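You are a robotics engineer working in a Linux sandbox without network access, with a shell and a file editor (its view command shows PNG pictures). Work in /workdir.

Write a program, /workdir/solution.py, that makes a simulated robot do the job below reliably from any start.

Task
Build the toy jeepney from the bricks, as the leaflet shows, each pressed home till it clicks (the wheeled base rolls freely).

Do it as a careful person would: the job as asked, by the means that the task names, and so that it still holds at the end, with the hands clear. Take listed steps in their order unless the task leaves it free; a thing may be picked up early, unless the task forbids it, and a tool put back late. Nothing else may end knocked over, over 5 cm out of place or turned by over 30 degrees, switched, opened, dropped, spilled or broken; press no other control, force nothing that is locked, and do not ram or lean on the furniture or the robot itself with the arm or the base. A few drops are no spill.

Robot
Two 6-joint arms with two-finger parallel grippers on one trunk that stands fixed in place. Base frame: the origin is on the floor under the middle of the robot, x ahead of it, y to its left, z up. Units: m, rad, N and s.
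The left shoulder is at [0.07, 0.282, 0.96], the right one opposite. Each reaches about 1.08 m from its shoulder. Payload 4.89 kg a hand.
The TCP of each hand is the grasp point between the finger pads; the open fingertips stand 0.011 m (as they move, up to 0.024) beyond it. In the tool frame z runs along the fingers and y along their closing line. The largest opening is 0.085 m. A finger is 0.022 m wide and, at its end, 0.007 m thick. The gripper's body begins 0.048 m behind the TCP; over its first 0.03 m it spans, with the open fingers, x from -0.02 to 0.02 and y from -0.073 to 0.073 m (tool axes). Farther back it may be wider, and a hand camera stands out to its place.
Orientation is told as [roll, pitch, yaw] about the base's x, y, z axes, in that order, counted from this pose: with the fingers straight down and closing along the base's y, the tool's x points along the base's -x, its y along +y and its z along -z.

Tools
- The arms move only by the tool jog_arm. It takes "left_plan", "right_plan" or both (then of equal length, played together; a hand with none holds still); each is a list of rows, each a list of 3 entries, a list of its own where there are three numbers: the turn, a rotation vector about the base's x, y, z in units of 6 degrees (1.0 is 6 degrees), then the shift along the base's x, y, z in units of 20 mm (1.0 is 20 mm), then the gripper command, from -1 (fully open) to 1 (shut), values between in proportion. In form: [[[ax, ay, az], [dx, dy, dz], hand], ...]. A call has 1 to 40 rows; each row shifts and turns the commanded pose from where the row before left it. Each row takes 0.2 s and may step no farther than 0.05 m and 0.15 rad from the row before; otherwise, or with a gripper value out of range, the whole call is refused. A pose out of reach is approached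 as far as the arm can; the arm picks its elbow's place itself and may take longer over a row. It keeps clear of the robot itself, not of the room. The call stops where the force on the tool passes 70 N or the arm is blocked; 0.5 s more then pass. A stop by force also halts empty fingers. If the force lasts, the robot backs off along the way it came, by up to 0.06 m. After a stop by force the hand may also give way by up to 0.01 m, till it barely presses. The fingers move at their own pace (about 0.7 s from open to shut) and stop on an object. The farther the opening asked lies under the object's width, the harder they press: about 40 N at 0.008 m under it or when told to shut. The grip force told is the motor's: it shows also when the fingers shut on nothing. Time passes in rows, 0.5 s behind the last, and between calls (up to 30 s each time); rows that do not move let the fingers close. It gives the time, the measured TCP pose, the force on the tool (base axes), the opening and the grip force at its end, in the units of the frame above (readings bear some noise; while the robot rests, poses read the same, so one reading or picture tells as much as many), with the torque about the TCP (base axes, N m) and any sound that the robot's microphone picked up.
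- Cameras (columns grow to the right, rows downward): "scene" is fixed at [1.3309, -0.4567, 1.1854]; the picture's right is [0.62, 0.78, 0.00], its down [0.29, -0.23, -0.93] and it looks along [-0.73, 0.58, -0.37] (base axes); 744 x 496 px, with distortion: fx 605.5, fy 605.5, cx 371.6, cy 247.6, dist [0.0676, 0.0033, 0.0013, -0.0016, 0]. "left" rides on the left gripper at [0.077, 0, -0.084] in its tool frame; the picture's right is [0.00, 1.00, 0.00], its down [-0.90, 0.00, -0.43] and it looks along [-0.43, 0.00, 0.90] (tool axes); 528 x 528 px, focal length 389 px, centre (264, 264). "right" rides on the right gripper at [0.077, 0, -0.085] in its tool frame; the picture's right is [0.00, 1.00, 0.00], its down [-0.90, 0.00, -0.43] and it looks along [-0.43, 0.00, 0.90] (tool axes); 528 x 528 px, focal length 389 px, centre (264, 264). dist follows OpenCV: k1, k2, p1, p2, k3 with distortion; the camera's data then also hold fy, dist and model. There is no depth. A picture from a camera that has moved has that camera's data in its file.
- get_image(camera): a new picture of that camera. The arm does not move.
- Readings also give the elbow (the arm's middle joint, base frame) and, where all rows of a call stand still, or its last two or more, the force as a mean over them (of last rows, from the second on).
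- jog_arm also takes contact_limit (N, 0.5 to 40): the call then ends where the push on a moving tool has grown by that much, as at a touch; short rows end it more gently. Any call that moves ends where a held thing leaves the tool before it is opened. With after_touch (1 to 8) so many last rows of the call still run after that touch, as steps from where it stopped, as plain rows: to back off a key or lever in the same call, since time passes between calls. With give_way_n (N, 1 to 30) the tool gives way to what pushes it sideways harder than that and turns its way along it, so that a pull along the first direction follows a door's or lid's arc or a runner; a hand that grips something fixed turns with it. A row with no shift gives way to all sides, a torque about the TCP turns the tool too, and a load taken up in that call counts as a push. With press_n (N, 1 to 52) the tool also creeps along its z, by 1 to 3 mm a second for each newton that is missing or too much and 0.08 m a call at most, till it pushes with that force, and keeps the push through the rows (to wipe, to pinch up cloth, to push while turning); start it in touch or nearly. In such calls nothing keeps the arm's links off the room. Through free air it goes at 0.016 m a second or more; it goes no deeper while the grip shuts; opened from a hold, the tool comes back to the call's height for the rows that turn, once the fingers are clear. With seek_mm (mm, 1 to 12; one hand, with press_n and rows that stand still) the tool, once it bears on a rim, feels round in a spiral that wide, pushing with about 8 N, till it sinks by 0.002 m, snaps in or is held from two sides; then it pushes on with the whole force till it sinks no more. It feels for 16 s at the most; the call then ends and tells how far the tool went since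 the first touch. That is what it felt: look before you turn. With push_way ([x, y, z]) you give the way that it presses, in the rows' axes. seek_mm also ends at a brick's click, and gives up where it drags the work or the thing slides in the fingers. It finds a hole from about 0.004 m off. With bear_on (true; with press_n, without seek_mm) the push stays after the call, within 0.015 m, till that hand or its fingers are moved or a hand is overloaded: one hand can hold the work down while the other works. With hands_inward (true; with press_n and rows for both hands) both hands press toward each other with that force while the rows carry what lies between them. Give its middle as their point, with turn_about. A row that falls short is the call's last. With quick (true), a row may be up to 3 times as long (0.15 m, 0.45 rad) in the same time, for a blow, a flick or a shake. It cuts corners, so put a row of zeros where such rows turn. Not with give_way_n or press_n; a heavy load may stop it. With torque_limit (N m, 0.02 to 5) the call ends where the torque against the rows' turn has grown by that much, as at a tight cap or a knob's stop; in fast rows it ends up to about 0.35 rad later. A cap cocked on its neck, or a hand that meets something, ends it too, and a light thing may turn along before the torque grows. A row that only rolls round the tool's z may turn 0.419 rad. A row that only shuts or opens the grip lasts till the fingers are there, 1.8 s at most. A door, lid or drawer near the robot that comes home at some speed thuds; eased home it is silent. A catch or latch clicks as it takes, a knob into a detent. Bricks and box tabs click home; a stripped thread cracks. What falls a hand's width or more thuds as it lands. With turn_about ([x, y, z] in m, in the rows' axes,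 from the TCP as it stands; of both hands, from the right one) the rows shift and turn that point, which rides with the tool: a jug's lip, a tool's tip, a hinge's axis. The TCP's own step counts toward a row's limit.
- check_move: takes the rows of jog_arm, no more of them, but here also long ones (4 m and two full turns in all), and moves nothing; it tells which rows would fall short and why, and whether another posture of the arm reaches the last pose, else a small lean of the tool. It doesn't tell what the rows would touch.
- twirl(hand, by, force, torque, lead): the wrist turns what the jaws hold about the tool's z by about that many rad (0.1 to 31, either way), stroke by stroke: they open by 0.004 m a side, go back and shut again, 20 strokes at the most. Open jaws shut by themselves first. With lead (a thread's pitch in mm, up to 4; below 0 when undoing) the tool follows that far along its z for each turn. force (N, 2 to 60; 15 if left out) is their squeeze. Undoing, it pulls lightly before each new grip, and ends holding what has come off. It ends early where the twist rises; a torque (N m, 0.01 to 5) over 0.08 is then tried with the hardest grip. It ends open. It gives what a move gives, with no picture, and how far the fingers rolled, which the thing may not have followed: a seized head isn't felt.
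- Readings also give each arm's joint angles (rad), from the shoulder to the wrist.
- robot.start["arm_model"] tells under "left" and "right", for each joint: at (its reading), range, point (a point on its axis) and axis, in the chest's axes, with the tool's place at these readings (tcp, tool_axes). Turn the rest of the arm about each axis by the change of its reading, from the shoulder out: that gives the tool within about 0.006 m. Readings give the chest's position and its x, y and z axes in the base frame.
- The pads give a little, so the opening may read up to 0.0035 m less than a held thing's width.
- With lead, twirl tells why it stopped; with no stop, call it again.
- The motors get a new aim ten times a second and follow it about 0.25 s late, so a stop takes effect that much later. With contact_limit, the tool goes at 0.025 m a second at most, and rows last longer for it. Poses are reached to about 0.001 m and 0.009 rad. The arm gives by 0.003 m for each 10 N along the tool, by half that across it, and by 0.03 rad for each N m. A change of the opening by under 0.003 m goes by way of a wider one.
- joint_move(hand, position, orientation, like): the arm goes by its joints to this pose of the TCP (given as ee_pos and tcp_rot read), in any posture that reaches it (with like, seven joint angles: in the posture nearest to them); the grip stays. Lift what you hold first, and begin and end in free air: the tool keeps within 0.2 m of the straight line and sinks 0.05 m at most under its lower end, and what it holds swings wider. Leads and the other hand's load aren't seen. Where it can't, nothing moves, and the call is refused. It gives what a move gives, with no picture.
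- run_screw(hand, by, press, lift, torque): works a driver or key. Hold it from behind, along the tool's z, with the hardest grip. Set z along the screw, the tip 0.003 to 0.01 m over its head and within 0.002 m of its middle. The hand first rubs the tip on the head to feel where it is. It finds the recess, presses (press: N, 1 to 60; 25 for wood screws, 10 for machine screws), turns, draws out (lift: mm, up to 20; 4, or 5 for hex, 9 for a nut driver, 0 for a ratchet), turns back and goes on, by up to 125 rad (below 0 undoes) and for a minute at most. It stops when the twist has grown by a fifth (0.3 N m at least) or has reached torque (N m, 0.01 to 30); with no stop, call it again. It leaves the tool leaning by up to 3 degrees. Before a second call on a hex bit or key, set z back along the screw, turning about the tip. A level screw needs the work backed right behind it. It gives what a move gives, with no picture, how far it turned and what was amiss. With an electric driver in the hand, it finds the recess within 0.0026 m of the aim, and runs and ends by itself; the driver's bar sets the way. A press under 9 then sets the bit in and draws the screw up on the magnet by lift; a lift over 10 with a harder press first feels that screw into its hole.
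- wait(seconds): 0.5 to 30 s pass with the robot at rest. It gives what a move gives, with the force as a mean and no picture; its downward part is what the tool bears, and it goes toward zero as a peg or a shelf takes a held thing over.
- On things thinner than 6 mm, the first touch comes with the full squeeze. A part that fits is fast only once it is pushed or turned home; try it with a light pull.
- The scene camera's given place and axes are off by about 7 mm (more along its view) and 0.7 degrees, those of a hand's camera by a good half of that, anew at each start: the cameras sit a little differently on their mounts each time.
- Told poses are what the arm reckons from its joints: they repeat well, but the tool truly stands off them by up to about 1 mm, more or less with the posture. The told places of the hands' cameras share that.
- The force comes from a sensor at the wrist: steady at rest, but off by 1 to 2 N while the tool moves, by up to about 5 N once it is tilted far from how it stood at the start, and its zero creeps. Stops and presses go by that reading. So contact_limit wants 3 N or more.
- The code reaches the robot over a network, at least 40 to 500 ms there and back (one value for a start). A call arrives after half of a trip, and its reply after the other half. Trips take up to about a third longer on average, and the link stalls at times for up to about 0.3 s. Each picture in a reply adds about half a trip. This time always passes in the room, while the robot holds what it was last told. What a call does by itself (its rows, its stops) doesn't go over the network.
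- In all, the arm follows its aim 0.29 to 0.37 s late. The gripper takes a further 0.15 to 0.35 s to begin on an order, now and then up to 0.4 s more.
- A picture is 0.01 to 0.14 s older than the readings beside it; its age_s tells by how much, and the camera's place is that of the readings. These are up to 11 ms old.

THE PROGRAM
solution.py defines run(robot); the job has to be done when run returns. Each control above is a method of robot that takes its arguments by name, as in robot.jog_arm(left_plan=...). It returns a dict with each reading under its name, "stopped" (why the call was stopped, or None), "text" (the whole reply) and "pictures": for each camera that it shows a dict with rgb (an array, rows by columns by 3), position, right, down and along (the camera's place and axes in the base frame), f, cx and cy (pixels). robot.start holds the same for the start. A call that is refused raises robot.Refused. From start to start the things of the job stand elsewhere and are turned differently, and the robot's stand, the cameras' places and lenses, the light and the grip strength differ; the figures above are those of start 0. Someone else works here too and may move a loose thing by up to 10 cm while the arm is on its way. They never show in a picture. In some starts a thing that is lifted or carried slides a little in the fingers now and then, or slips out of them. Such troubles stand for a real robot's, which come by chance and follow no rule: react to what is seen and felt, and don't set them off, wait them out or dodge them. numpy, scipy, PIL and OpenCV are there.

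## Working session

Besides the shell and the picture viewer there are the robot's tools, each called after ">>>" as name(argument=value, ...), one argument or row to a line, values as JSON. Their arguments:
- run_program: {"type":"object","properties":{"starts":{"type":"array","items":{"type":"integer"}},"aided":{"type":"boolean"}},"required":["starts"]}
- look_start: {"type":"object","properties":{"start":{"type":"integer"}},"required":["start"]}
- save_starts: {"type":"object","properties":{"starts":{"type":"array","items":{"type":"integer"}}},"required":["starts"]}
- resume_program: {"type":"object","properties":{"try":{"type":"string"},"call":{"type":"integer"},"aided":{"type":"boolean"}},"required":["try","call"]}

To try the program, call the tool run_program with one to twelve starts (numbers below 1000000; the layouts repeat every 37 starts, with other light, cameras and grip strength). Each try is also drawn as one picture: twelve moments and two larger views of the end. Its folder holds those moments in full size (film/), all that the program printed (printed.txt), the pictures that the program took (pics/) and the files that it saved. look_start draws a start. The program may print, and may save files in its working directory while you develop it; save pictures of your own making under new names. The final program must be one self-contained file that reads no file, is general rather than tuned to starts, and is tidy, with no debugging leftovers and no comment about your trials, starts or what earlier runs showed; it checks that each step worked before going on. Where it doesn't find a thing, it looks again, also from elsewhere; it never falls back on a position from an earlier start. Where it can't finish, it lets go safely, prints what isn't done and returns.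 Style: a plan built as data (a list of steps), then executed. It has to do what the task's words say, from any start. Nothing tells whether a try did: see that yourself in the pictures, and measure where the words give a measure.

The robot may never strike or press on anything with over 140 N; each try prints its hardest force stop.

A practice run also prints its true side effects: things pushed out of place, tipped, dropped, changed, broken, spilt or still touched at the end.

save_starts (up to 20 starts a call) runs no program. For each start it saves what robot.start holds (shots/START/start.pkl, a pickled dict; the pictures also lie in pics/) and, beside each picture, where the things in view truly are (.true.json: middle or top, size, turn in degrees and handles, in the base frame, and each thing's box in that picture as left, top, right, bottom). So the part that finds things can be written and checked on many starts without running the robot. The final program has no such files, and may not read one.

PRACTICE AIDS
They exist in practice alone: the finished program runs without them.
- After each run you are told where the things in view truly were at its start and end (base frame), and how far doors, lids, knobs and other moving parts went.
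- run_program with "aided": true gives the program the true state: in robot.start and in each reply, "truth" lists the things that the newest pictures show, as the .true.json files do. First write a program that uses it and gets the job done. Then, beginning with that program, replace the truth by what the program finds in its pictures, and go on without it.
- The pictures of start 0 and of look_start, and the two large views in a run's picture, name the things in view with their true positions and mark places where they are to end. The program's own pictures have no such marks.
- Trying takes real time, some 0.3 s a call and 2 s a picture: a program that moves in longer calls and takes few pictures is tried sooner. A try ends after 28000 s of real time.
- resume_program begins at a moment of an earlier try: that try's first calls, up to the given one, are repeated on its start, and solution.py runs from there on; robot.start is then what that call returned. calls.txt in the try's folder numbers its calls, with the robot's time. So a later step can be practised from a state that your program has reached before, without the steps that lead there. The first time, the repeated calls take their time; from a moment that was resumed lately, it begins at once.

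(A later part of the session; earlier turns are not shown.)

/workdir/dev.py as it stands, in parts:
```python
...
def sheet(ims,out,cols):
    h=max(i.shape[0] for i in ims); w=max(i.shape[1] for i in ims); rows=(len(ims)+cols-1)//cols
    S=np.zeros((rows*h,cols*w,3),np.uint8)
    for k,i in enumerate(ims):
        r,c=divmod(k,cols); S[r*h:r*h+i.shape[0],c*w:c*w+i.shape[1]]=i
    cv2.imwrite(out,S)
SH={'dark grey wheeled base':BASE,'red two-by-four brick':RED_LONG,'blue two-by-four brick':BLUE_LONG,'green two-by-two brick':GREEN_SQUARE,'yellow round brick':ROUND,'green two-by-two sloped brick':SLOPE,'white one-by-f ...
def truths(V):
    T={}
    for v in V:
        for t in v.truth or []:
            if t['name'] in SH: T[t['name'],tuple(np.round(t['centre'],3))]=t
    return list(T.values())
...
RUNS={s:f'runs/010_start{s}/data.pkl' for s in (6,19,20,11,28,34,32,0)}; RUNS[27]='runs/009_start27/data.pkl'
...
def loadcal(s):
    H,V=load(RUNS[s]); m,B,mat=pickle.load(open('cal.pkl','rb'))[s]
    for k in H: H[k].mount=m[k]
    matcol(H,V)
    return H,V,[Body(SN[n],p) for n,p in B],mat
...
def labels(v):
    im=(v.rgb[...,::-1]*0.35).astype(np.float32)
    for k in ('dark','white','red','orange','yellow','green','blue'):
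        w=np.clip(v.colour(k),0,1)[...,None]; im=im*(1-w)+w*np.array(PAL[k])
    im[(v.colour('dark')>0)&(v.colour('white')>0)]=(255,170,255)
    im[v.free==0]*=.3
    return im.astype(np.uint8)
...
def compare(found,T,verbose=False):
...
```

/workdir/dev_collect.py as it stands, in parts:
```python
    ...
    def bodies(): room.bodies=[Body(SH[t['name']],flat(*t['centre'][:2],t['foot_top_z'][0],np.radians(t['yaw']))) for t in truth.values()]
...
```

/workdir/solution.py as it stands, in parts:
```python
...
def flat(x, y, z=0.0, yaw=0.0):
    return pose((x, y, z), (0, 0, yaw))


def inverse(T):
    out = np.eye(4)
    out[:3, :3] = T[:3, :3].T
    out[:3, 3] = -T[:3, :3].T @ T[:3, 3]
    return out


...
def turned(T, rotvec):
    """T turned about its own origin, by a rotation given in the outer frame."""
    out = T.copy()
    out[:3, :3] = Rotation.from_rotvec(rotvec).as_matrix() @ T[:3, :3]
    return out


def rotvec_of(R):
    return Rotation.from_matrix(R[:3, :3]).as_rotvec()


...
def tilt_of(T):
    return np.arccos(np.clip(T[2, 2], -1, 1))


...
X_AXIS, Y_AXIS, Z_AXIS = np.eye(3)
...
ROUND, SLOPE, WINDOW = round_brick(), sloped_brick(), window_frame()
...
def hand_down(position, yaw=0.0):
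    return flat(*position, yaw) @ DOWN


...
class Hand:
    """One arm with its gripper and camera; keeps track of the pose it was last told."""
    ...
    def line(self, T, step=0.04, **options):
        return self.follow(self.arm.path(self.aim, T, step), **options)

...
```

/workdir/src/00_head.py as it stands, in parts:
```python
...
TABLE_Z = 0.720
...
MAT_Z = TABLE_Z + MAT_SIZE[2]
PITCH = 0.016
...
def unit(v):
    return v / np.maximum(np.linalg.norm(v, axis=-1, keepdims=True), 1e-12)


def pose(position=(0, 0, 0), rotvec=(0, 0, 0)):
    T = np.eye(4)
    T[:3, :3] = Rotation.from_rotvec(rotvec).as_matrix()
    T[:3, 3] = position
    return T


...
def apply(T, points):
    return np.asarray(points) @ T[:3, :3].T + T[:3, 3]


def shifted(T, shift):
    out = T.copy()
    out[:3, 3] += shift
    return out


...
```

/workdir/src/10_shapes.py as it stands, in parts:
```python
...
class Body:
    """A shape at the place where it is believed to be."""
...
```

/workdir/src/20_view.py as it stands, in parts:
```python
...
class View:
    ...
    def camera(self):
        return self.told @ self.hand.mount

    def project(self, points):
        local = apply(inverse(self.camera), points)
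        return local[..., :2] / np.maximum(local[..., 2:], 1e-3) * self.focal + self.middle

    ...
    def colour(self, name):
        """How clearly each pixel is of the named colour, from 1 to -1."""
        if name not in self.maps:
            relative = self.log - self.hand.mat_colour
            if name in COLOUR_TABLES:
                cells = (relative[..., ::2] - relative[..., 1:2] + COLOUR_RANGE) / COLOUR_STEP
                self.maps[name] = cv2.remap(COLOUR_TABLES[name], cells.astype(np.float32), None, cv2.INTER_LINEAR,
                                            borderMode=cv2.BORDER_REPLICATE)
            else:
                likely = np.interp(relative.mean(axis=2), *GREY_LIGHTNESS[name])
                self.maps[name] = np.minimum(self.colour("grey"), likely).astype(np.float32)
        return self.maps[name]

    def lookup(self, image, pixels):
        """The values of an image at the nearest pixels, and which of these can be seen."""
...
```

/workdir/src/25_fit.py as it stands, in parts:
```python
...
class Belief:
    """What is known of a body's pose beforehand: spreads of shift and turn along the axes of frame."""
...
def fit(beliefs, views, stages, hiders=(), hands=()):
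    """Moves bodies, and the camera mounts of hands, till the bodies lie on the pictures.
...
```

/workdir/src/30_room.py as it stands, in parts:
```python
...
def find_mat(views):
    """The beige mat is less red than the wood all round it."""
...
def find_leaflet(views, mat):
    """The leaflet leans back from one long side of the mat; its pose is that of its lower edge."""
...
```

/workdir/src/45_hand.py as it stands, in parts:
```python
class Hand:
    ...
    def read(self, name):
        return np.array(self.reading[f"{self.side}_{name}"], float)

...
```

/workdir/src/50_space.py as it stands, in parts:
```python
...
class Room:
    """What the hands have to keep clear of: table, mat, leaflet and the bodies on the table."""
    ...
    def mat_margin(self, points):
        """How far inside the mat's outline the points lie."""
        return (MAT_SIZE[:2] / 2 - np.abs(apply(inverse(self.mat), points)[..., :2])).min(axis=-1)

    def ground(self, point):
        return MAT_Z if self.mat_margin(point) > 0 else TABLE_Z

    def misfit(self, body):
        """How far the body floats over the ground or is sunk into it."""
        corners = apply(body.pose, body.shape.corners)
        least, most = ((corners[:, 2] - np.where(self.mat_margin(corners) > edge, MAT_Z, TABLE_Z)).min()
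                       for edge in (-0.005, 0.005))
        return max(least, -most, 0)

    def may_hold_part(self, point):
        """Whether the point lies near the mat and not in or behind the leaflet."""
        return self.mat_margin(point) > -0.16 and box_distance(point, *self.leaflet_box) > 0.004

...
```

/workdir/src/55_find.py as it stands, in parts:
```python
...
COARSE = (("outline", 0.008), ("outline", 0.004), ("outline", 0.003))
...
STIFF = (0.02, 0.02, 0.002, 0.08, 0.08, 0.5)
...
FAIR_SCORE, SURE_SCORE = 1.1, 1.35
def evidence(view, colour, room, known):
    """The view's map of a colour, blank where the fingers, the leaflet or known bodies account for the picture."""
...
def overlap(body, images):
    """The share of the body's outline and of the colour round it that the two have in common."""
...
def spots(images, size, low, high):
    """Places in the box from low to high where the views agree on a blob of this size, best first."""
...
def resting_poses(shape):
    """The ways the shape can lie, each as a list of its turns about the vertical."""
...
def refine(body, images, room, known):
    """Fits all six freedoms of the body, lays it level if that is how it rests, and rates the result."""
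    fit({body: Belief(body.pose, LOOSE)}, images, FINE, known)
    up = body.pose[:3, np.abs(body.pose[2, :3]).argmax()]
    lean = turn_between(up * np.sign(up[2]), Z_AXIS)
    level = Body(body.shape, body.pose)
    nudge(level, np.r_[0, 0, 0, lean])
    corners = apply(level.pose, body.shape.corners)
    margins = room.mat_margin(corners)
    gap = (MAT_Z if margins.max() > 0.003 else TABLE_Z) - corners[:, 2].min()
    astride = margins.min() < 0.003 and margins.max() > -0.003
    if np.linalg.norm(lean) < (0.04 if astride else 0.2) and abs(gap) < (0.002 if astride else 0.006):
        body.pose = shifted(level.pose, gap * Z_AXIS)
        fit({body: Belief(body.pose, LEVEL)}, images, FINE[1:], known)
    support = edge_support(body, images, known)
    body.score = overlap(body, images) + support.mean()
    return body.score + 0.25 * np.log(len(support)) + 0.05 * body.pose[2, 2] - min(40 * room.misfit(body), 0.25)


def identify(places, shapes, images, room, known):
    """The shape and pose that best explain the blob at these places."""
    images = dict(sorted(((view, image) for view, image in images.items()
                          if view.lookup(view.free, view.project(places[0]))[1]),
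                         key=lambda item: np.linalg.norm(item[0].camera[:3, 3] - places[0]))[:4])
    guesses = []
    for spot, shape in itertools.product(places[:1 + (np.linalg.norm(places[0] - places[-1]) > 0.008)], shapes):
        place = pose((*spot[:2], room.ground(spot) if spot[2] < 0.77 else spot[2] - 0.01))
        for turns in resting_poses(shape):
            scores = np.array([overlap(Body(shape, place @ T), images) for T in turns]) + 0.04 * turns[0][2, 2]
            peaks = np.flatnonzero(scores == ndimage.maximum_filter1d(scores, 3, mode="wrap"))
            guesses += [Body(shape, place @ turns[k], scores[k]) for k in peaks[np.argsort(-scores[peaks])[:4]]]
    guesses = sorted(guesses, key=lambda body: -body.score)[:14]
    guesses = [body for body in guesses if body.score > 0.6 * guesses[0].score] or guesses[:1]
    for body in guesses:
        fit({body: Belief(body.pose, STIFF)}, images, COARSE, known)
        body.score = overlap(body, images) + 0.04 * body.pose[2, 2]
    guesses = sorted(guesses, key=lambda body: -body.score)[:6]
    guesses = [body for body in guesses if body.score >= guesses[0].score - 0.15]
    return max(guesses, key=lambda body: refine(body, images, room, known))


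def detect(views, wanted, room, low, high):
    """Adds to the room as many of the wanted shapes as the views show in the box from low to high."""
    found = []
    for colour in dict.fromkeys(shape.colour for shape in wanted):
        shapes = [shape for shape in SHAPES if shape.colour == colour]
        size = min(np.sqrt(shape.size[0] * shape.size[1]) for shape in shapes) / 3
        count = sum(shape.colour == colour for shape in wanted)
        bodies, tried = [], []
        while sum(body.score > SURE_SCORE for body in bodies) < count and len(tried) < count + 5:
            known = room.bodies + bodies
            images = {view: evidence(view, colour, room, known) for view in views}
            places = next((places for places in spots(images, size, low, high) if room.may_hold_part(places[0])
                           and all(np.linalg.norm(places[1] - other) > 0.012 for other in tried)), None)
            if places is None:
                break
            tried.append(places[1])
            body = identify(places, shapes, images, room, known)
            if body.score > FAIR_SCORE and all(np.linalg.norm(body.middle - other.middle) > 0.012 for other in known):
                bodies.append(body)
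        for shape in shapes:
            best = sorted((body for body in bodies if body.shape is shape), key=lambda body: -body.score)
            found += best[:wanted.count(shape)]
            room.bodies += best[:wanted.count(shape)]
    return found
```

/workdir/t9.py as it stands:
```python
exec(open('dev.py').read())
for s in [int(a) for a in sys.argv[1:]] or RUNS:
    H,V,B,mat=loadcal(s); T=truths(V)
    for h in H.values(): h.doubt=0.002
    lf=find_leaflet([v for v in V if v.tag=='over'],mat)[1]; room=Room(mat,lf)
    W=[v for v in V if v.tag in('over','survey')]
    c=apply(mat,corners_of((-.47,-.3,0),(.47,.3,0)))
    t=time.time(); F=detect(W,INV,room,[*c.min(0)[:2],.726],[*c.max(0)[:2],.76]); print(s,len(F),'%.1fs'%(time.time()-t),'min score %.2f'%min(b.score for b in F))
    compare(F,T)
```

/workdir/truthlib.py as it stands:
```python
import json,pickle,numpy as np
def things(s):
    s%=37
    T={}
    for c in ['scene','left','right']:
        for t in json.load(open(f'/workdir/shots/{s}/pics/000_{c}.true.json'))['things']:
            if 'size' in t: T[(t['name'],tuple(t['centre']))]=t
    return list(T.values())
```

```bash
cd /workdir && python3 - <<'EOF'
s=open('src/50_space.py').read()
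s=s.replace('''    def misfit(''','''    def floors(self, point):
        """The planes that a part at this point may rest on; at the mat's edge it may lean outward."""
        floors = [pose((*point[:2], self.ground(point)))]
        if abs(self.mat_margin(point)) < 0.022:
            inward = unit(np.array([self.mat_margin(point + 0.001 * axis) - self.mat_margin(point) for axis in np.eye(3)]))
            floors.append(pose((*point[:2], (MAT_Z + TABLE_Z) / 2), 0.3 * np.cross(inward, Z_AXIS)))
        return floors

    def misfit(''')
open('src/50_space.py','w').write(s)
s=open('src/55_find.py').read()
a=s.index('    guesses = []\n'); b=s.index('        for turns in resting_poses')
s=s[:a]+'''    floors = [floor for spot in places[:1 + (np.linalg.norm(places[0] - places[-1]) > 0.008)]
              for floor in (room.floors(spot) if spot[2] < 0.77 else [pose(spot - 0.01 * Z_AXIS)])]
    guesses = []
    for floor, shape in itertools.product(floors, shapes):
'''+s[b:]
s=s.replace('place @ T','floor @ T').replace('place @ turns','floor @ turns')
s=s.replace('''        for turns in resting_poses(shape):
            scores''','''        for turns in resting_poses(shape):
            turns = [shifted(floor @ T, (floor[:3, 3] - apply(floor @ T, shape.middle)) * [1, 1, 0]) for T in turns]
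            scores''').replace('Body(shape, floor @ T)','Body(shape, T)').replace('floor @ turns[k]','turns[k]')
a=s.index('def detect(')
s=s[:a]+'''def detect(views, wanted, room, low, high):
    """Adds to the room what the views show, in the box from low to high, in the colours of the wanted shapes."""
    found = []
    for colour in dict.fromkeys(shape.colour for shape in wanted):
        shapes = [shape for shape in SHAPES if shape.colour == colour]
        size = min(np.sqrt(shape.size[0] * shape.size[1]) for shape in shapes) / 3
        count = sum(shape.colour == colour for shape in wanted)
        sure, tried = 0, []
        while sure < count and len(tried) < count + 4:
            images = {view: evidence(view, colour, room, room.bodies) for view in views}
            places = next((places for places in spots(images, size, low, high) if room.may_hold_part(places[0])
                           and all(np.linalg.norm(places[1] - other) > 0.012 for other in tried)), None)
            if places is None:
                break
            tried.append(places[1])
            body = identify(places, shapes, images, room, room.bodies)
            if body.score > FAIR_SCORE and all(np.linalg.norm(body.middle - b.middle) > 0.012 for b in room.bodies):
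                found.append(body)
                room.bodies.append(body)
                sure += body.score > SURE_SCORE
    return found


'''
open('src/55_find.py','w').write(s)
EOF
cat > t10.py <<'EOF'
exec(open('dev.py').read())
S=[]
for s in [int(a) for a in sys.argv[1:]] or RUNS:
    H,V,B,mat=loadcal(s); T=truths(V)
    for h in H.values(): h.doubt=0.002
    O=[v for v in V if v.tag in('over','survey')]
    mat=find_mat(O[:4])[1]; lf=find_leaflet(O[:4],mat)[1]; room=Room(mat,lf); t0=time.time(); print(s)
    for t in T:
        W=[v for v in V if v.tag.startswith('close') and np.linalg.norm(np.array(v.tag.split()[-2:],float)-t['centre'][:2])<.006]
        if not W: continue
        room.bodies=[b for b in B if np.linalg.norm(b.middle-t['centre'])>0.01]
        c=np.array(t['centre']); F=detect(W,[SH[t['name']]],room,[c[0]-.05,c[1]-.05,.726],[c[0]+.05,c[1]+.05,.76])
        compare(F,[t],verbose=t['tilt']>0); S+=[b.score for b in F]
    print('  %.1fs'%(time.time()-t0))
print(np.percentile(S,[0,5,25,50,100]))
EOF
export OMP_NUM_THREADS=1 OPENBLAS_NUM_THREADS=1; (python3 t9.py 6 19 20 11 28; python3 t10.py 6 19 20 11 28) > o1.txt & (python3 t9.py 34 32 0 27; python3 t10.py 34 32 0 27) > o2.txt; wait; cat o1.txt o2.txt
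```

```text
6 15 25.0s min score 1.13
    BAD red two-by-four brick [1.047, 0.063, 0.732] e [-5.   3.4  3.7] dyaw -9.6 tilt 90/0 score 1.13
   MISSING white one-by-four window frame [0.317, -0.005, 0.741] 0
   FALSE red one-by-two brick [1.045 0.046 0.73 ] 1.16
19 16 29.6s min score 1.18
    BAD green two-by-two brick [0.492, -0.174, 0.737] e [ 0.9  1.  -1.4] dyaw -3.0 tilt 13/15 score 1.64
   FALSE white window frame [ 0.623 -0.4    0.752] 1.18
20 15 25.2s min score 1.53
11 15 20.7s min score 1.43
28 15 16.4s min score 1.50
    BAD red two-by-four brick [1.038, 0.106, 0.738] e [ 1.7 -1.4 -1.8] dyaw 0.5 tilt 11/13 score 1.57
6
     red one-by-two brick [0.329, 0.147, 0.728] e [ 1.1 -0.  -0.3] dyaw -0.2 tilt 90/90 score 1.78
  8.6s
19
     green two-by-two brick [0.492, -0.174, 0.737] e [ 0.8  0.9 -0.7] dyaw -2.3 tilt 15/15 score 1.62
     green sloped brick [0.37, 0.1, 0.736] e [-0.8  0.4  0.9] dyaw 0.4 tilt 18/18 score 1.74
     white window frame [0.446, 0.194, 0.746] e [-0.3  0.4  1.1] dyaw 0.1 tilt 9/9 score 1.64
     white window frame [0.286, 0.036, 0.728] e [-0.3  0.5  0.1] dyaw -0.1 tilt 90/90 score 1.64
  8.1s
20
     yellow round brick [0.703, -0.316, 0.728] e [ 0.4 -0.6 -0.4] dyaw 0.0 tilt 90/90 score 1.52
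     red one-by-two brick [0.548, 0.203, 0.737] e [ 0.4  1.  -0.3] dyaw 0.5 tilt 23/24 score 1.70
  8.9s
11
     red two-by-four brick [0.973, 0.011, 0.738] e [-0.2  0.3 -0.9] dyaw -0.1 tilt 11/11 score 1.78
     red two-by-four brick [0.647, -0.075, 0.737] e [ 0.4 -0.3 -0.4] dyaw 0.2 tilt 20/21 score 1.59
     green sloped brick [0.556, -0.078, 0.737] e [-0.1 -0.2  0. ] dyaw -0.0 tilt 22/23 score 1.56
     yellow two-by-six plate [0.326, 0.168, 0.731] e [-0.1  0.6 -0.2] dyaw 0.0 tilt 20/20 score 1.75
  9.3s
28
    BAD red two-by-four brick [1.038, 0.106, 0.738] e [-3.3 -0.9  1.9] dyaw 12.3 tilt 5/13 score 1.20
  8.6s
[1.198 1.454 1.596 1.68  1.816]
34 15 27.7s min score 1.38
    BAD red two-by-four brick [1.003, -0.145, 0.741] e [ 1.3 -0.3 -2.7] dyaw 0.4 tilt 1/0 score 1.66
    BAD green two-by-two brick [0.736, -0.104, 0.741] e [ 0.2 -0.8 -2.9] dyaw 0.2 tilt 2/0 score 1.58
32 15 19.6s min score 1.47
    BAD green two-by-two brick [0.714, -0.122, 0.738] e [-1.3 -0.8 -2.4] dyaw -0.5 tilt 16/17 score 1.57
    BAD green sloped brick [0.388, -0.047, 0.737] e [-1.  -0.3 -1.2] dyaw -0.6 tilt 24/21 score 1.63
0 15 18.1s min score 1.38
27 15 29.7s min score 1.32
    BAD white window frame [0.533, 0.296, 0.732] e [ 3.4  0.4 -3.4] dyaw -1.1 tilt 99/104 score 1.44
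34
     green sloped brick [0.605, 0.325, 0.739] e [-1.2 -0.9 -0.2] dyaw 0.0 tilt 21/21 score 1.65
     yellow two-by-six plate [0.471, 0.149, 0.734] e [-1.  -0.6 -0.1] dyaw -0.1 tilt 17/18 score 1.64
     orange two-by-two brick [0.624, -0.015, 0.738] e [ 1.3 -0.1  0.3] dyaw 0.3 tilt 21/22 score 1.64
  10.5s
32
     green two-by-two brick [0.714, -0.122, 0.738] e [ 0.1 -0.4 -0.8] dyaw -0.4 tilt 16/17 score 1.78
     green sloped brick [0.388, -0.047, 0.737] e [ 0.  -0.7 -0.6] dyaw 0.5 tilt 22/21 score 1.76
     red one-by-two brick [0.394, 0.144, 0.737] e [ 0.  -0.4  0.3] dyaw 0.1 tilt 23/23 score 1.65
  8.4s
0
  9.9s
27
     yellow round brick [0.932, -0.266, 0.728] e [-0.1 -0.3 -0.4] dyaw 0.0 tilt 90/90 score 1.49
     white window frame [0.533, 0.296, 0.732] e [ 1.2  0.2 -0.5] dyaw -0.5 tilt 104/104 score 1.83
    BAD yellow two-by-six plate [0.682, 0.349, 0.734] e [ 13.1 -10.1   0.4] dyaw -0.2 tilt 0/0 score 1.32
  12.8s
[1.323 1.481 1.583 1.646 1.834]
```

```bash
cd /workdir && cat > t11.py <<'EOF'
exec(open('dev.py').read())
ims=[]
for s,c in ((27,(0.682,0.349,.734)),(28,(1.038, 0.106, 0.738)),(6,(0.317, -0.005, 0.741))):
    H,V,B,mat=loadcal(s)
    for h in H.values(): h.doubt=0.002
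    W=[v for v in V if v.tag.startswith('close') and np.linalg.norm(np.array(v.tag.split()[-2:],float)-c[:2])<.006]
    for v in W:
        p=v.project(np.array(c)).astype(int); x,y=np.clip(p-150,0,228)
        ims+=[cv2.resize(i[y:y+300,x:x+300],(400,400)) for i in (v.rgb[...,::-1],labels(v))]
sheet(ims,'viz/a.png',4)
EOF
python3 t11.py
```

```text
(no output)
```

View /workdir/viz/a.png

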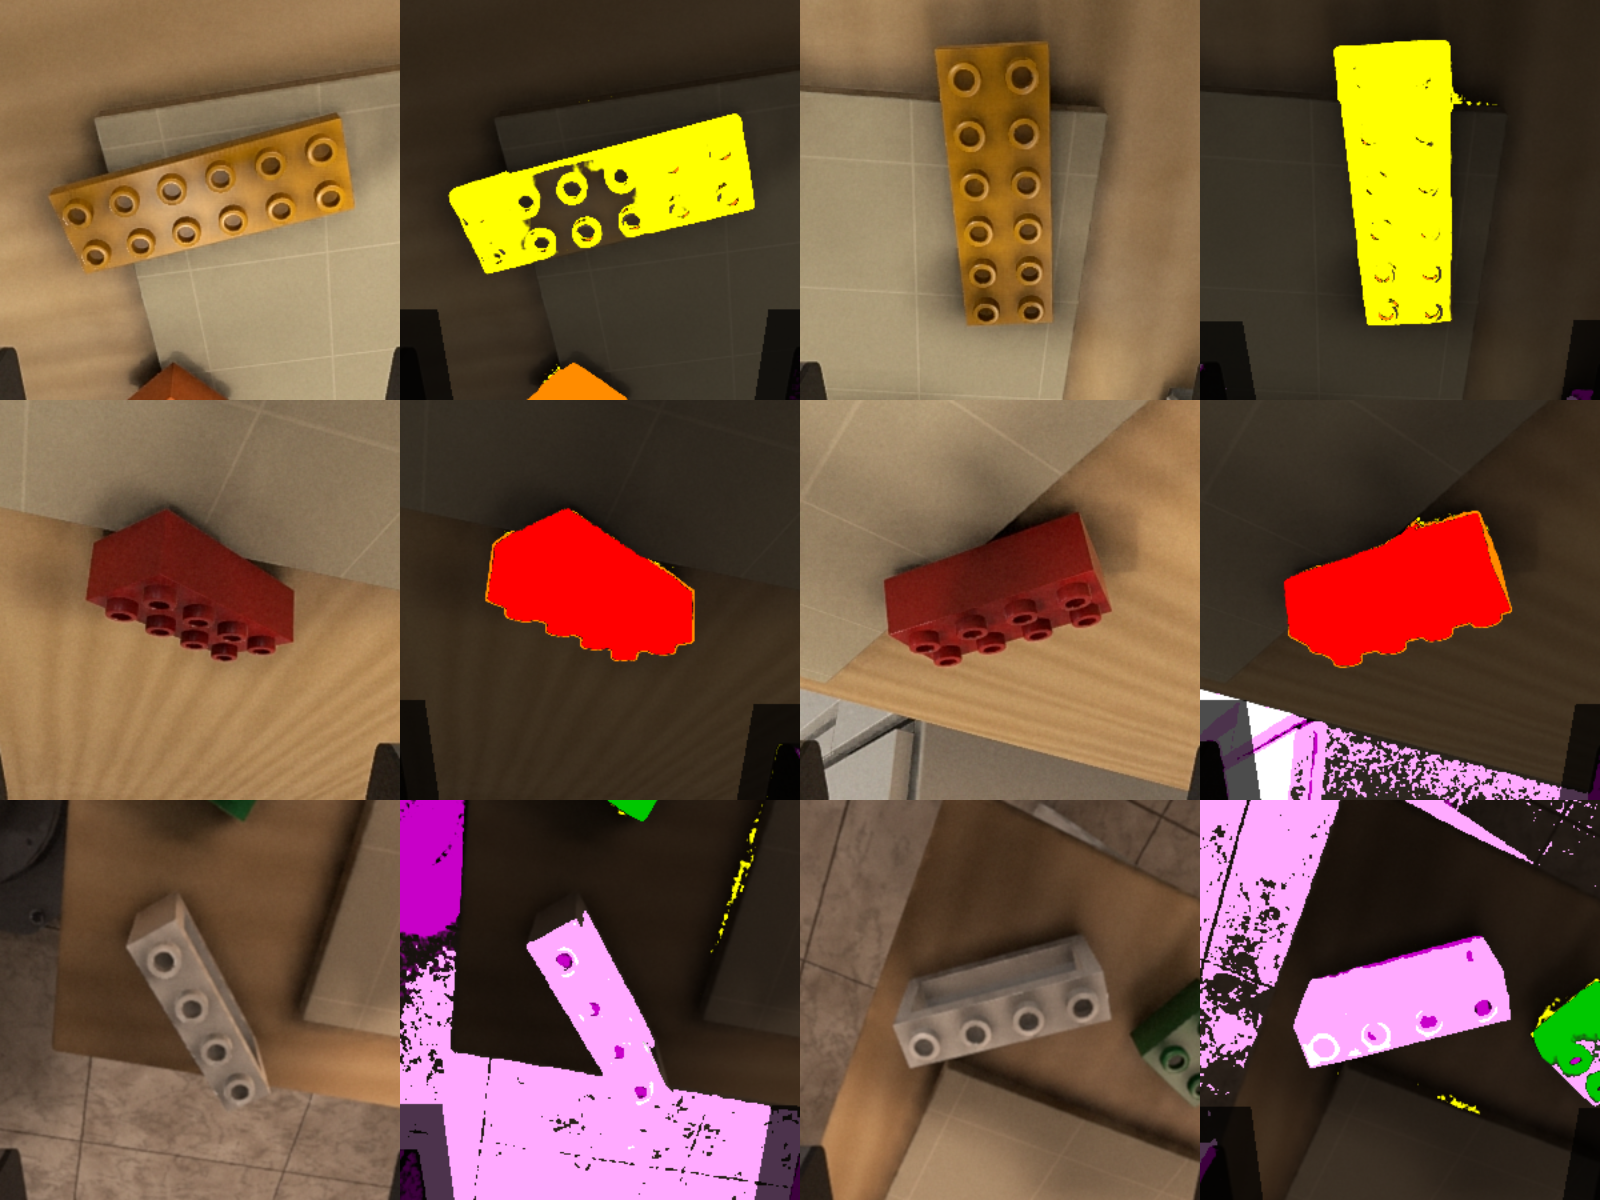

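```bash
cd /workdir && python3 - <<'EOF'
s=open('src/20_view.py').read()
s=s.replace('''                self.maps[name] = cv2.remap(COLOUR_TABLES[name], cells.astype(np.float32), None, cv2.INTER_LINEAR,
                                            borderMode=cv2.BORDER_REPLICATE)
''','''                image = cv2.remap(COLOUR_TABLES[name], cells.astype(np.float32), None, cv2.INTER_LINEAR,
                                  borderMode=cv2.BORDER_REPLICATE)
                if name != "grey":
                    stud_gap = np.ones((int(0.005 * self.focal / max(self.told[2, 3] - MAT_Z, 0.12)) * 2 + 1,) * 2)
                    image = np.maximum(image, cv2.morphologyEx(image, cv2.MORPH_CLOSE, stud_gap).clip(None, 0.2))
                self.maps[name] = image
''')
open('src/20_view.py','w').write(s)
s=open('src/55_find.py').read()
a=s.index('def identify('); b=s.index('def detect(')
s=s[:a]+'''def identify(places, shapes, images, room, known):
    """The shape and pose that best explain the blob at these places."""
    images = dict(sorted(((view, image) for view, image in images.items()
                          if view.lookup(view.free, view.project(places[0]))[1]),
                         key=lambda item: np.linalg.norm(item[0].camera[:3, 3] - places[0]))[:4])
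    sight = sum(unit(places[0] - view.camera[:3, 3]) for view in images) - 1e-3 * Z_AXIS

    def toward(spot, point):
        """The level shift that takes the point onto the line of sight through the spot."""
        return spot + sight * (point[2] - spot[2]) / sight[2] - point

    def rated(shape, T):
        return Body(shape, T, overlap(Body(shape, T), images) + 0.04 * T[2, 2])

    guesses = []
    for spot in places[:1 + (np.linalg.norm(places[0] - places[-1]) > 0.008)]:
        low = spot * [1, 1, 0] + (MAT_Z + 0.01) * Z_AXIS
        floors = room.floors(low + toward(spot, low)) if spot[2] < 0.77 else [pose(spot - 0.01 * Z_AXIS)]
        for floor, shape in itertools.product(floors, shapes):
            for turns in resting_poses(shape):
                bodies = [rated(shape, shifted(floor @ T, toward(spot, apply(floor @ T, shape.middle)))) for T in turns]
                scores = np.array([body.score for body in bodies])
                peaks = np.flatnonzero(scores == ndimage.maximum_filter1d(scores, 3, mode="wrap"))
                guesses += [bodies[k] for k in peaks[np.argsort(-scores[peaks])[:4]]]
    guesses = sorted(guesses, key=lambda body: -body.score)[:14]
    fitted = []
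    for body in [body for body in guesses if body.score > 0.6 * guesses[0].score] or guesses[:1]:
        fit({body: Belief(body.pose, STIFF)}, images, COARSE, known)
        fitted.append(max((rated(body.shape, body.pose @ pose((hop, 0, 0))) for hop in (0, PITCH, -PITCH)),
                          key=lambda body: body.score))
    fitted = sorted(fitted, key=lambda body: -body.score)[:6]
    return max((body for body in fitted if body.score >= fitted[0].score - 0.15),
               key=lambda body: refine(body, images, room, known))


'''+s[b:]
open('src/55_find.py','w').write(s)
EOF
sed -i 's/verbose=t\[.tilt.\]>0/verbose=False/' t10.py
export OMP_NUM_THREADS=1 OPENBLAS_NUM_THREADS=1; (python3 t9.py 6 19 20 11 28; python3 t10.py 6 19 20 11 28) > o1.txt & (python3 t9.py 34 32 0 27; python3 t10.py 34 32 0 27) > o2.txt; wait; cat o1.txt o2.txt
```

```text
6 15 16.2s min score 1.29
   MISSING green two-by-two brick [0.308, 0.07, 0.732] 0
   FALSE green sloped brick [0.308 0.071 0.73 ] 1.29
19 16 23.5s min score 1.16
    BAD green two-by-two brick [0.492, -0.174, 0.737] e [ 0.9  1.1 -1.1] dyaw -3.0 tilt 14/15 score 1.65
    BAD white window frame [0.286, 0.036, 0.728] e [-0.8 -0.4  3.1] dyaw -0.3 tilt 103/90 score 1.47
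   FALSE white window frame [ 0.621 -0.405  0.767] 1.16
20 15 14.2s min score 1.54
11 15 14.6s min score 1.43
28 15 14.9s min score 1.53
    BAD red two-by-four brick [1.038, 0.106, 0.738] e [ 1.4 -1.3 -1.4] dyaw -0.1 tilt 13/13 score 1.57
6
  9.8s
19
  9.2s
20
    BAD yellow round brick [0.703, -0.316, 0.728] e [ 1.3  0.3 -0.2] dyaw 0.0 tilt 97/90 score 1.44
  9.7s
11
   MISSING green two-by-two sloped brick [0.556, -0.078, 0.737] 23
   FALSE green two-by-two brick [ 0.556 -0.077  0.734] 1.34
  8.5s
28
  7.8s
[1.338 1.446 1.62  1.689 1.817]
34 15 24.3s min score 1.38
    BAD red two-by-four brick [1.003, -0.145, 0.741] e [ 1.2 -0.2 -2.8] dyaw 0.1 tilt 1/0 score 1.66
   MISSING green two-by-two brick [0.736, -0.104, 0.741] 0
   FALSE green sloped brick [ 0.735 -0.105  0.737] 1.49
32 15 12.9s min score 1.46
    BAD green two-by-two brick [0.714, -0.122, 0.738] e [-1.3 -0.8 -2.4] dyaw -0.5 tilt 16/17 score 1.57
    BAD green sloped brick [0.388, -0.047, 0.737] e [-1.  -0.3 -1.2] dyaw -0.5 tilt 24/21 score 1.63
0 15 11.5s min score 1.48
27 15 21.5s min score 1.31
    BAD white window frame [0.533, 0.296, 0.732] e [ 3.4  0.4 -3.3] dyaw -1.1 tilt 99/104 score 1.45
34
    BAD yellow two-by-six plate [0.471, 0.149, 0.734] e [-0.6 -0.5  0.5] dyaw 0.2 tilt 8/18 score 1.45
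  8.0s
32
  7.1s
0
  9.3s
27
  10.4s
[1.419 1.508 1.593 1.669 1.834]
```

```bash
cd /workdir && python3 - <<'EOF'
s=open('src/55_find.py').read()
a=s.index('    guesses = sorted(guesses, key=lambda body: -body.score)[:14]'); b=s.index('def detect(')
s=s[:a]+'''    fitted = []
    for body in shortlist(guesses, 7, 0.3):
        fit({body: Belief(body.pose, STIFF)}, images, COARSE, known)
        fitted.append(max((rated(body.shape, body.pose @ pose((hop, 0, 0))) for hop in (0, PITCH, -PITCH)),
                          key=lambda body: body.score))
    best = max(shortlist(fitted, 4, 0.15), key=lambda body: refine(body, images, room, known))
    refine(best, images, room, known)
    return best


'''+s[b:]
s=s.replace('def identify(','''def shortlist(bodies, count, spread):
    """The best few upright and the best few tumbled guesses for each shape."""
    bodies = sorted(bodies, key=lambda body: -body.score)
    groups = {}
    for body in bodies:
        if body.score >= bodies[0].score - spread:
            groups.setdefault((body.shape, body.pose[2, 2] > 0.7), []).append(body)
    return [body for group in groups.values() for body in group[:count]]


def identify(''')
open('src/55_find.py','w').write(s)
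EOF
export OMP_NUM_THREADS=1 OPENBLAS_NUM_THREADS=1; (python3 t9.py 6 19 20 11 28; python3 t10.py 6 19 20 11 28) > o1.txt & (python3 t9.py 34 32 0 27; python3 t10.py 34 32 0 27) > o2.txt; wait; cat o1.txt o2.txt
```

```text
6 15 15.8s min score 1.35
19 16 21.9s min score 1.15
   FALSE white window frame [ 0.629 -0.386  0.752] 1.15
20 15 21.2s min score 1.54
11 15 16.9s min score 1.43
28 15 22.2s min score 1.53
    BAD red two-by-four brick [1.038, 0.106, 0.738] e [ 1.4 -1.3 -1.4] dyaw -0.0 tilt 12/13 score 1.57
6
  13.5s
19
  13.6s
20
    BAD yellow round brick [0.703, -0.316, 0.728] e [3.2 2.4 1.3] dyaw 0.0 tilt 77/90 score 1.40
  9.6s
11
  8.8s
28
  8.6s
[1.397 1.452 1.621 1.688 1.817]
34 15 25.1s min score 1.38
    BAD red two-by-four brick [1.003, -0.145, 0.741] e [ 1.2 -0.2 -2.8] dyaw 0.1 tilt 1/0 score 1.66
    BAD green two-by-two brick [0.736, -0.104, 0.741] e [ 0.2 -0.8 -2.9] dyaw 0.1 tilt 2/0 score 1.65
32 15 18.1s min score 1.46
    BAD green two-by-two brick [0.714, -0.122, 0.738] e [-1.3 -0.8 -2.4] dyaw -0.5 tilt 16/17 score 1.57
    BAD green sloped brick [0.388, -0.047, 0.737] e [-1.  -0.3 -1.2] dyaw -0.6 tilt 24/21 score 1.63
0 15 16.7s min score 1.48
27 15 32.1s min score 1.30
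    BAD white window frame [0.533, 0.296, 0.732] e [ 3.2  0.2 -2.3] dyaw -1.6 tilt 102/104 score 1.51
34
  12.2s
32
  14.0s
0
  11.1s
27
  9.7s
[1.424 1.516 1.596 1.669 1.833]
```

```bash
cd /workdir && python3 - <<'EOF'
s=open('src/55_find.py').read()
s=s.replace('''    up = body.pose[:3, np.abs(body.pose[2, :3]).argmax()]
''','''    if body.shape is ROUND and tilt_of(body.pose) > 0.7:
        body.pose = body.pose @ flat(0, 0, 0, np.arctan2(body.pose[2, 1], body.pose[2, 0]))
    up = body.pose[:3, np.abs(body.pose[2, :3]).argmax()]
''')
open('src/55_find.py','w').write(s)
EOF
cat > dev_drift.py <<'EOF'
def run(robot):
    np.set_printoptions(suppress=True,precision=2,linewidth=170)
    h=Hand(robot,'right'); A=hand_down((0.6,-0.15,1.0))
    def err(): return np.r_[(h.pose[:3,3]-h.aim[:3,3])*1000,np.degrees(rotvec_of(h.pose@inverse(h.aim)))]
    def series(tag,Ts,**kw):
        E=[]
        for T in Ts: h.line(T,**kw); E.append(err())
        print(tag); print(np.array(E).T)
    series('shift',[shifted(A,[0.1*(k%2),0.05*(k%2),0]) for k in range(14)])
    series('small',[shifted(h.aim,[0.0002*k,0,0]) for k in range(1,13)])
    series('still',[h.aim]*5)
    series('turn',[turned(A,[0,0,1.0*(k%2)]) for k in range(14)])
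    series('tilt',[turned(A,[0,-0.5*(k%2),0]) for k in range(10)])
    E=[]
    for k in range(10):
        h.line(shifted(A,[0.1*(k%2),0.05*(k%2),0])); robot.get_image(camera='right'); E.append(err())
    print('with pictures'); print(np.array(E).T)
    series('2mm',[shifted(A,[0.002*(k%2),0,0]) for k in range(14)])
    series('down',[shifted(A,[0,0,-0.03*(k%2)]) for k in range(10)],contact_limit=5)
EOF
cat src/*.py dev_drift.py > solution.py
```

```text
(no output)
```

>>> run_program(
  starts=[0],
  aided=true,
)

```text
start 0: the program ran to its end; ended at 136 s after 99 calls; force stops 0; side effects: none; picture: runs/011_start0/film.png
truly, at the start (base frame, m): dark grey wheeled base middle [0.624, 0.081, 0.747], turned 71.0 degrees; red two-by-four brick middle [0.731, 0.01, 0.741], turned 92.0 degrees; red two-by-four brick middle [0.878, 0.062, 0.741], turned -94.0 degrees; blue two-by-four brick middle [0.699, 0.265, 0.741], turned -92.0 degrees; green two-by-two brick middle [0.519, 0.217, 0.741], turned -17.0 degrees; yellow round brick middle [0.749, 0.234, 0.741], turned -106.0 degrees; yellow round brick middle [1.042, 0.145, 0.732], turned 131.0 degrees; green two-by-two sloped brick middle [0.322, 0.073, 0.732], turned 105.0 degrees; white one-by-four window frame middle [0.913, 0.185, 0.75], turned 175.0 degrees; white one-by-four window frame middle [0.397, 0.0, 0.75], turned 13.0 degrees; white one-by-four window frame middle [0.423, 0.296, 0.75], turned -179.0 degrees; yellow two-by-six building plate middle [0.489, 0.064, 0.734], turned -5.0 degrees; yellow two-by-six building plate middle [0.738, 0.16, 0.734], turned 106.0 degrees; orange two-by-two brick middle [0.583, 0.227, 0.741], turned 90.0 degrees; red one-by-two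 brick middle [0.447, 0.258, 0.741], turned 108.0 degrees; jeepney leaflet middle [0.664, 0.431, 0.853], turned 2.0 degrees
truly, at the end (base frame, m): dark grey wheeled base middle [0.624, 0.081, 0.747], turned 71.0 degrees; red two-by-four brick middle [0.731, 0.01, 0.741], turned 92.0 degrees; red two-by-four brick middle [0.878, 0.062, 0.741], turned -94.0 degrees; blue two-by-four brick middle [0.699, 0.265, 0.741], turned -92.0 degrees; green two-by-two brick middle [0.519, 0.217, 0.741], turned -17.0 degrees; yellow round brick middle [0.749, 0.234, 0.741], turned -106.0 degrees; yellow round brick middle [1.042, 0.145, 0.732], turned 131.0 degrees; green two-by-two sloped brick middle [0.322, 0.073, 0.732], turned 105.0 degrees; white one-by-four window frame middle [0.913, 0.185, 0.75], turned 175.0 degrees; white one-by-four window frame middle [0.397, 0.0, 0.75], turned 13.0 degrees; white one-by-four window frame middle [0.423, 0.296, 0.75], turned -179.0 degrees; yellow two-by-six building plate middle [0.489, 0.064, 0.734], turned -5.0 degrees; yellow two-by-six building plate middle [0.738, 0.16, 0.734], turned 106.0 degrees; orange two-by-two brick middle [0.583, 0.227, 0.741], turned 90.0 degrees; red one-by-two brick middle [0.447, 0.258, 0.741], turned 108.0 degrees; jeepney leaflet middle [0.664, 0.431, 0.853], turned 2.0 degrees
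0.   0.   0.   0.   0.   0.   0.   0.   0. ]
 [ 0.   0.   0.   0.   0.   0.   0.   0.   0.   0.   0.   0. ]]
still
[[-0.3 -0.3 -0.3 -0.3 -0.3]
 [ 0.4  0.4  0.4  0.4  0.4]
 [-0.1 -0.1 -0.1 -0.1 -0.1]
 [ 0.   0.   0.   0.   0. ]
 [ 0.   0.   0.   0.   0. ]
 [ 0.   0.   0.   0.   0. ]]
turn
[[-0.3  -0.2  -0.2  -0.2  -0.2  -0.1  -0.1  -0.1  -0.1   0.   -0.1   0.    0.    0.1 ]
 [-0.5  -0.3  -0.3  -0.4  -0.4  -0.4  -0.5  -0.5  -0.5  -0.5  -0.6  -0.6  -0.6  -0.6 ]
 [-0.3  -0.4  -0.5  -0.5  -0.6  -0.7  -0.8  -0.8  -0.6  -0.6  -0.8  -0.8  -0.9  -0.6 ]
 [ 0.11  0.16  0.    0.16  0.    0.13  0.    0.16  0.11  0.16  0.11  0.18  0.11  0.24]
 [-0.11  0.03  0.    0.03 -0.11 -0.01 -0.11  0.03 -0.11  0.03 -0.11 -0.04 -0.11  0.05]
 [ 0.    0.    0.    0.    0.   -0.17  0.11  0.23 -0.17 -0.29 -0.11  0.   -0.11 -0.17]]
tilt
[[ 0.1   0.4  -0.1  -0.2  -0.3   0.1  -0.1   0.6   0.4  -0.4 ]
 [-0.7  -0.3   0.2  -0.1   0.    0.1  -0.1  -0.2  -0.2  -0.1 ]
 [-0.7  -0.1  -0.3  -0.3  -0.2   0.1  -0.4   0.   -0.4  -0.3 ]
 [ 0.11  0.2   0.06  0.2  -0.11  0.    0.    0.1  -0.11 -0.1 ]
 [-0.17  0.06 -0.11  0.06  0.    0.06  0.    0.23 -0.29  0.06]
 [ 0.11  0.22 -0.11 -0.18  0.   -0.11  0.    0.17  0.17  0.17]]
with pictures
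[[ 0.2  -0.1   0.1  -0.7  -0.2  -0.6   0.   -0.4   0.3  -0.5 ]
 [ 0.    0.4  -0.6   0.3  -0.4   0.4  -0.7   0.2  -0.4   0.5 ]
 [-0.9  -0.4  -0.2  -0.4  -0.5  -0.6  -1.   -0.6  -0.7  -0.5 ]
 [ 0.11  0.    0.23  0.    0.17  0.    0.23  0.    0.23  0.  ]
 [-0.23  0.   -0.29  0.   -0.29  0.   -0.29  0.   -0.29  0.  ]
 [-0.23 -0.23 -0.17 -0.17 -0.23 -0.11 -0.23 -0.17 -0.17 -0.23]]
2mm
[[ 0.1  -0.1   0.2   0.    0.1   0.1   0.1  -0.2   0.4   0.1   0.3   0.    0.3   0.  ]
 [-0.6   0.   -0.4  -0.2  -0.4   0.1  -0.2  -0.2  -0.3  -0.2  -0.3   0.   -0.2  -0.2 ]
 [-0.1  -0.3  -0.2  -0.2  -0.2  -0.3  -0.6  -0.3  -0.4  -0.2  -0.5  -0.1  -0.5  -0.5 ]
 [ 0.23  0.11  0.11  0.11  0.11  0.11  0.11  0.11  0.11  0.11  0.11  0.11  0.11  0.11]
 [-0.29 -0.17 -0.17 -0.17 -0.17 -0.17 -0.17 -0.17 -0.17 -0.17 -0.17 -0.17 -0.17 -0.17]
 [-0.23 -0.23 -0.23 -0.23 -0.23 -0.23 -0.23 -0.23 -0.23 -0.23 -0.23 -0.23 -0.23 -0.23]]
down
[[ 0.3   0.   -0.1   0.    0.    0.2   0.    0.1  -0.1   0.2 ]
 [-0.4  -0.1   0.   -0.2  -0.4  -0.1  -0.4  -0.2  -0.1  -0.2 ]
 [-0.4  -0.4  -0.3  -0.2  -0.4  -0.2  -0.2  -0.5  -0.5  -0.3 ]
 [ 0.11  0.11  0.11  0.11  0.11  0.11  0.11  0.11  0.11  0.11]
 [-0.17 -0.17 -0.17 -0.17 -0.17 -0.17 -0.17 -0.17 -0.17 -0.17]
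 [-0.23 -0.23 -0.23 -0.23 -0.23 -0.23 -0.23 -0.23 -0.23 -0.23]]
```

```bash
cd /workdir && head -16 runs/011_start0/printed.txt
```

```text
shift
[[-0.1   0.1  -0.1  -0.2  -0.1  -0.6  -0.5  -0.4   0.    0.1   0.2  -0.6  -0.4  -0.3 ]
 [ 0.1   0.3  -0.4   0.3   0.1  -0.1  -0.2  -0.   -0.3   0.3  -0.3  -0.    0.    0.2 ]
 [-0.3  -0.6  -0.9   0.2  -0.2  -1.   -0.6  -0.5  -0.3  -0.1  -0.6  -0.7  -0.8  -0.6 ]
 [ 0.   -0.11  0.11 -0.11  0.11  0.    0.11 -0.11  0.11 -0.11  0.11 -0.06  0.11 -0.11]
 [ 0.11  0.11 -0.17  0.11 -0.23  0.11 -0.11  0.11 -0.23  0.11 -0.17  0.11 -0.23  0.11]
 [ 0.    0.    0.    0.    0.    0.    0.    0.    0.    0.    0.    0.    0.    0.  ]]
small
[[-0.6 -0.8  0.3 -0.1 -0.3 -0.5 -0.7  0.  -0.3 -0.5 -0.1 -0.3]
 [ 0.1 -0.   0.2  0.3  0.3  0.3  0.3 -0.5 -0.5 -0.4  0.5  0.4]
 [-0.5 -0.5 -0.4 -0.3 -0.3 -0.3 -0.3  0.   0.   0.   0.  -0.1]
 [ 0.   0.   0.   0.   0.   0.   0.   0.   0.   0.   0.   0. ]
 [ 0.   0.   0.   0.   0.   0.   0.   0.   0.   0.   0.   0. ]
 [ 0.   0.   0.   0.   0.   0.   0.   0.   0.   0.   0.   0. ]]
still
[[-0.3 -0.3 -0.3 -0.3 -0.3]
```

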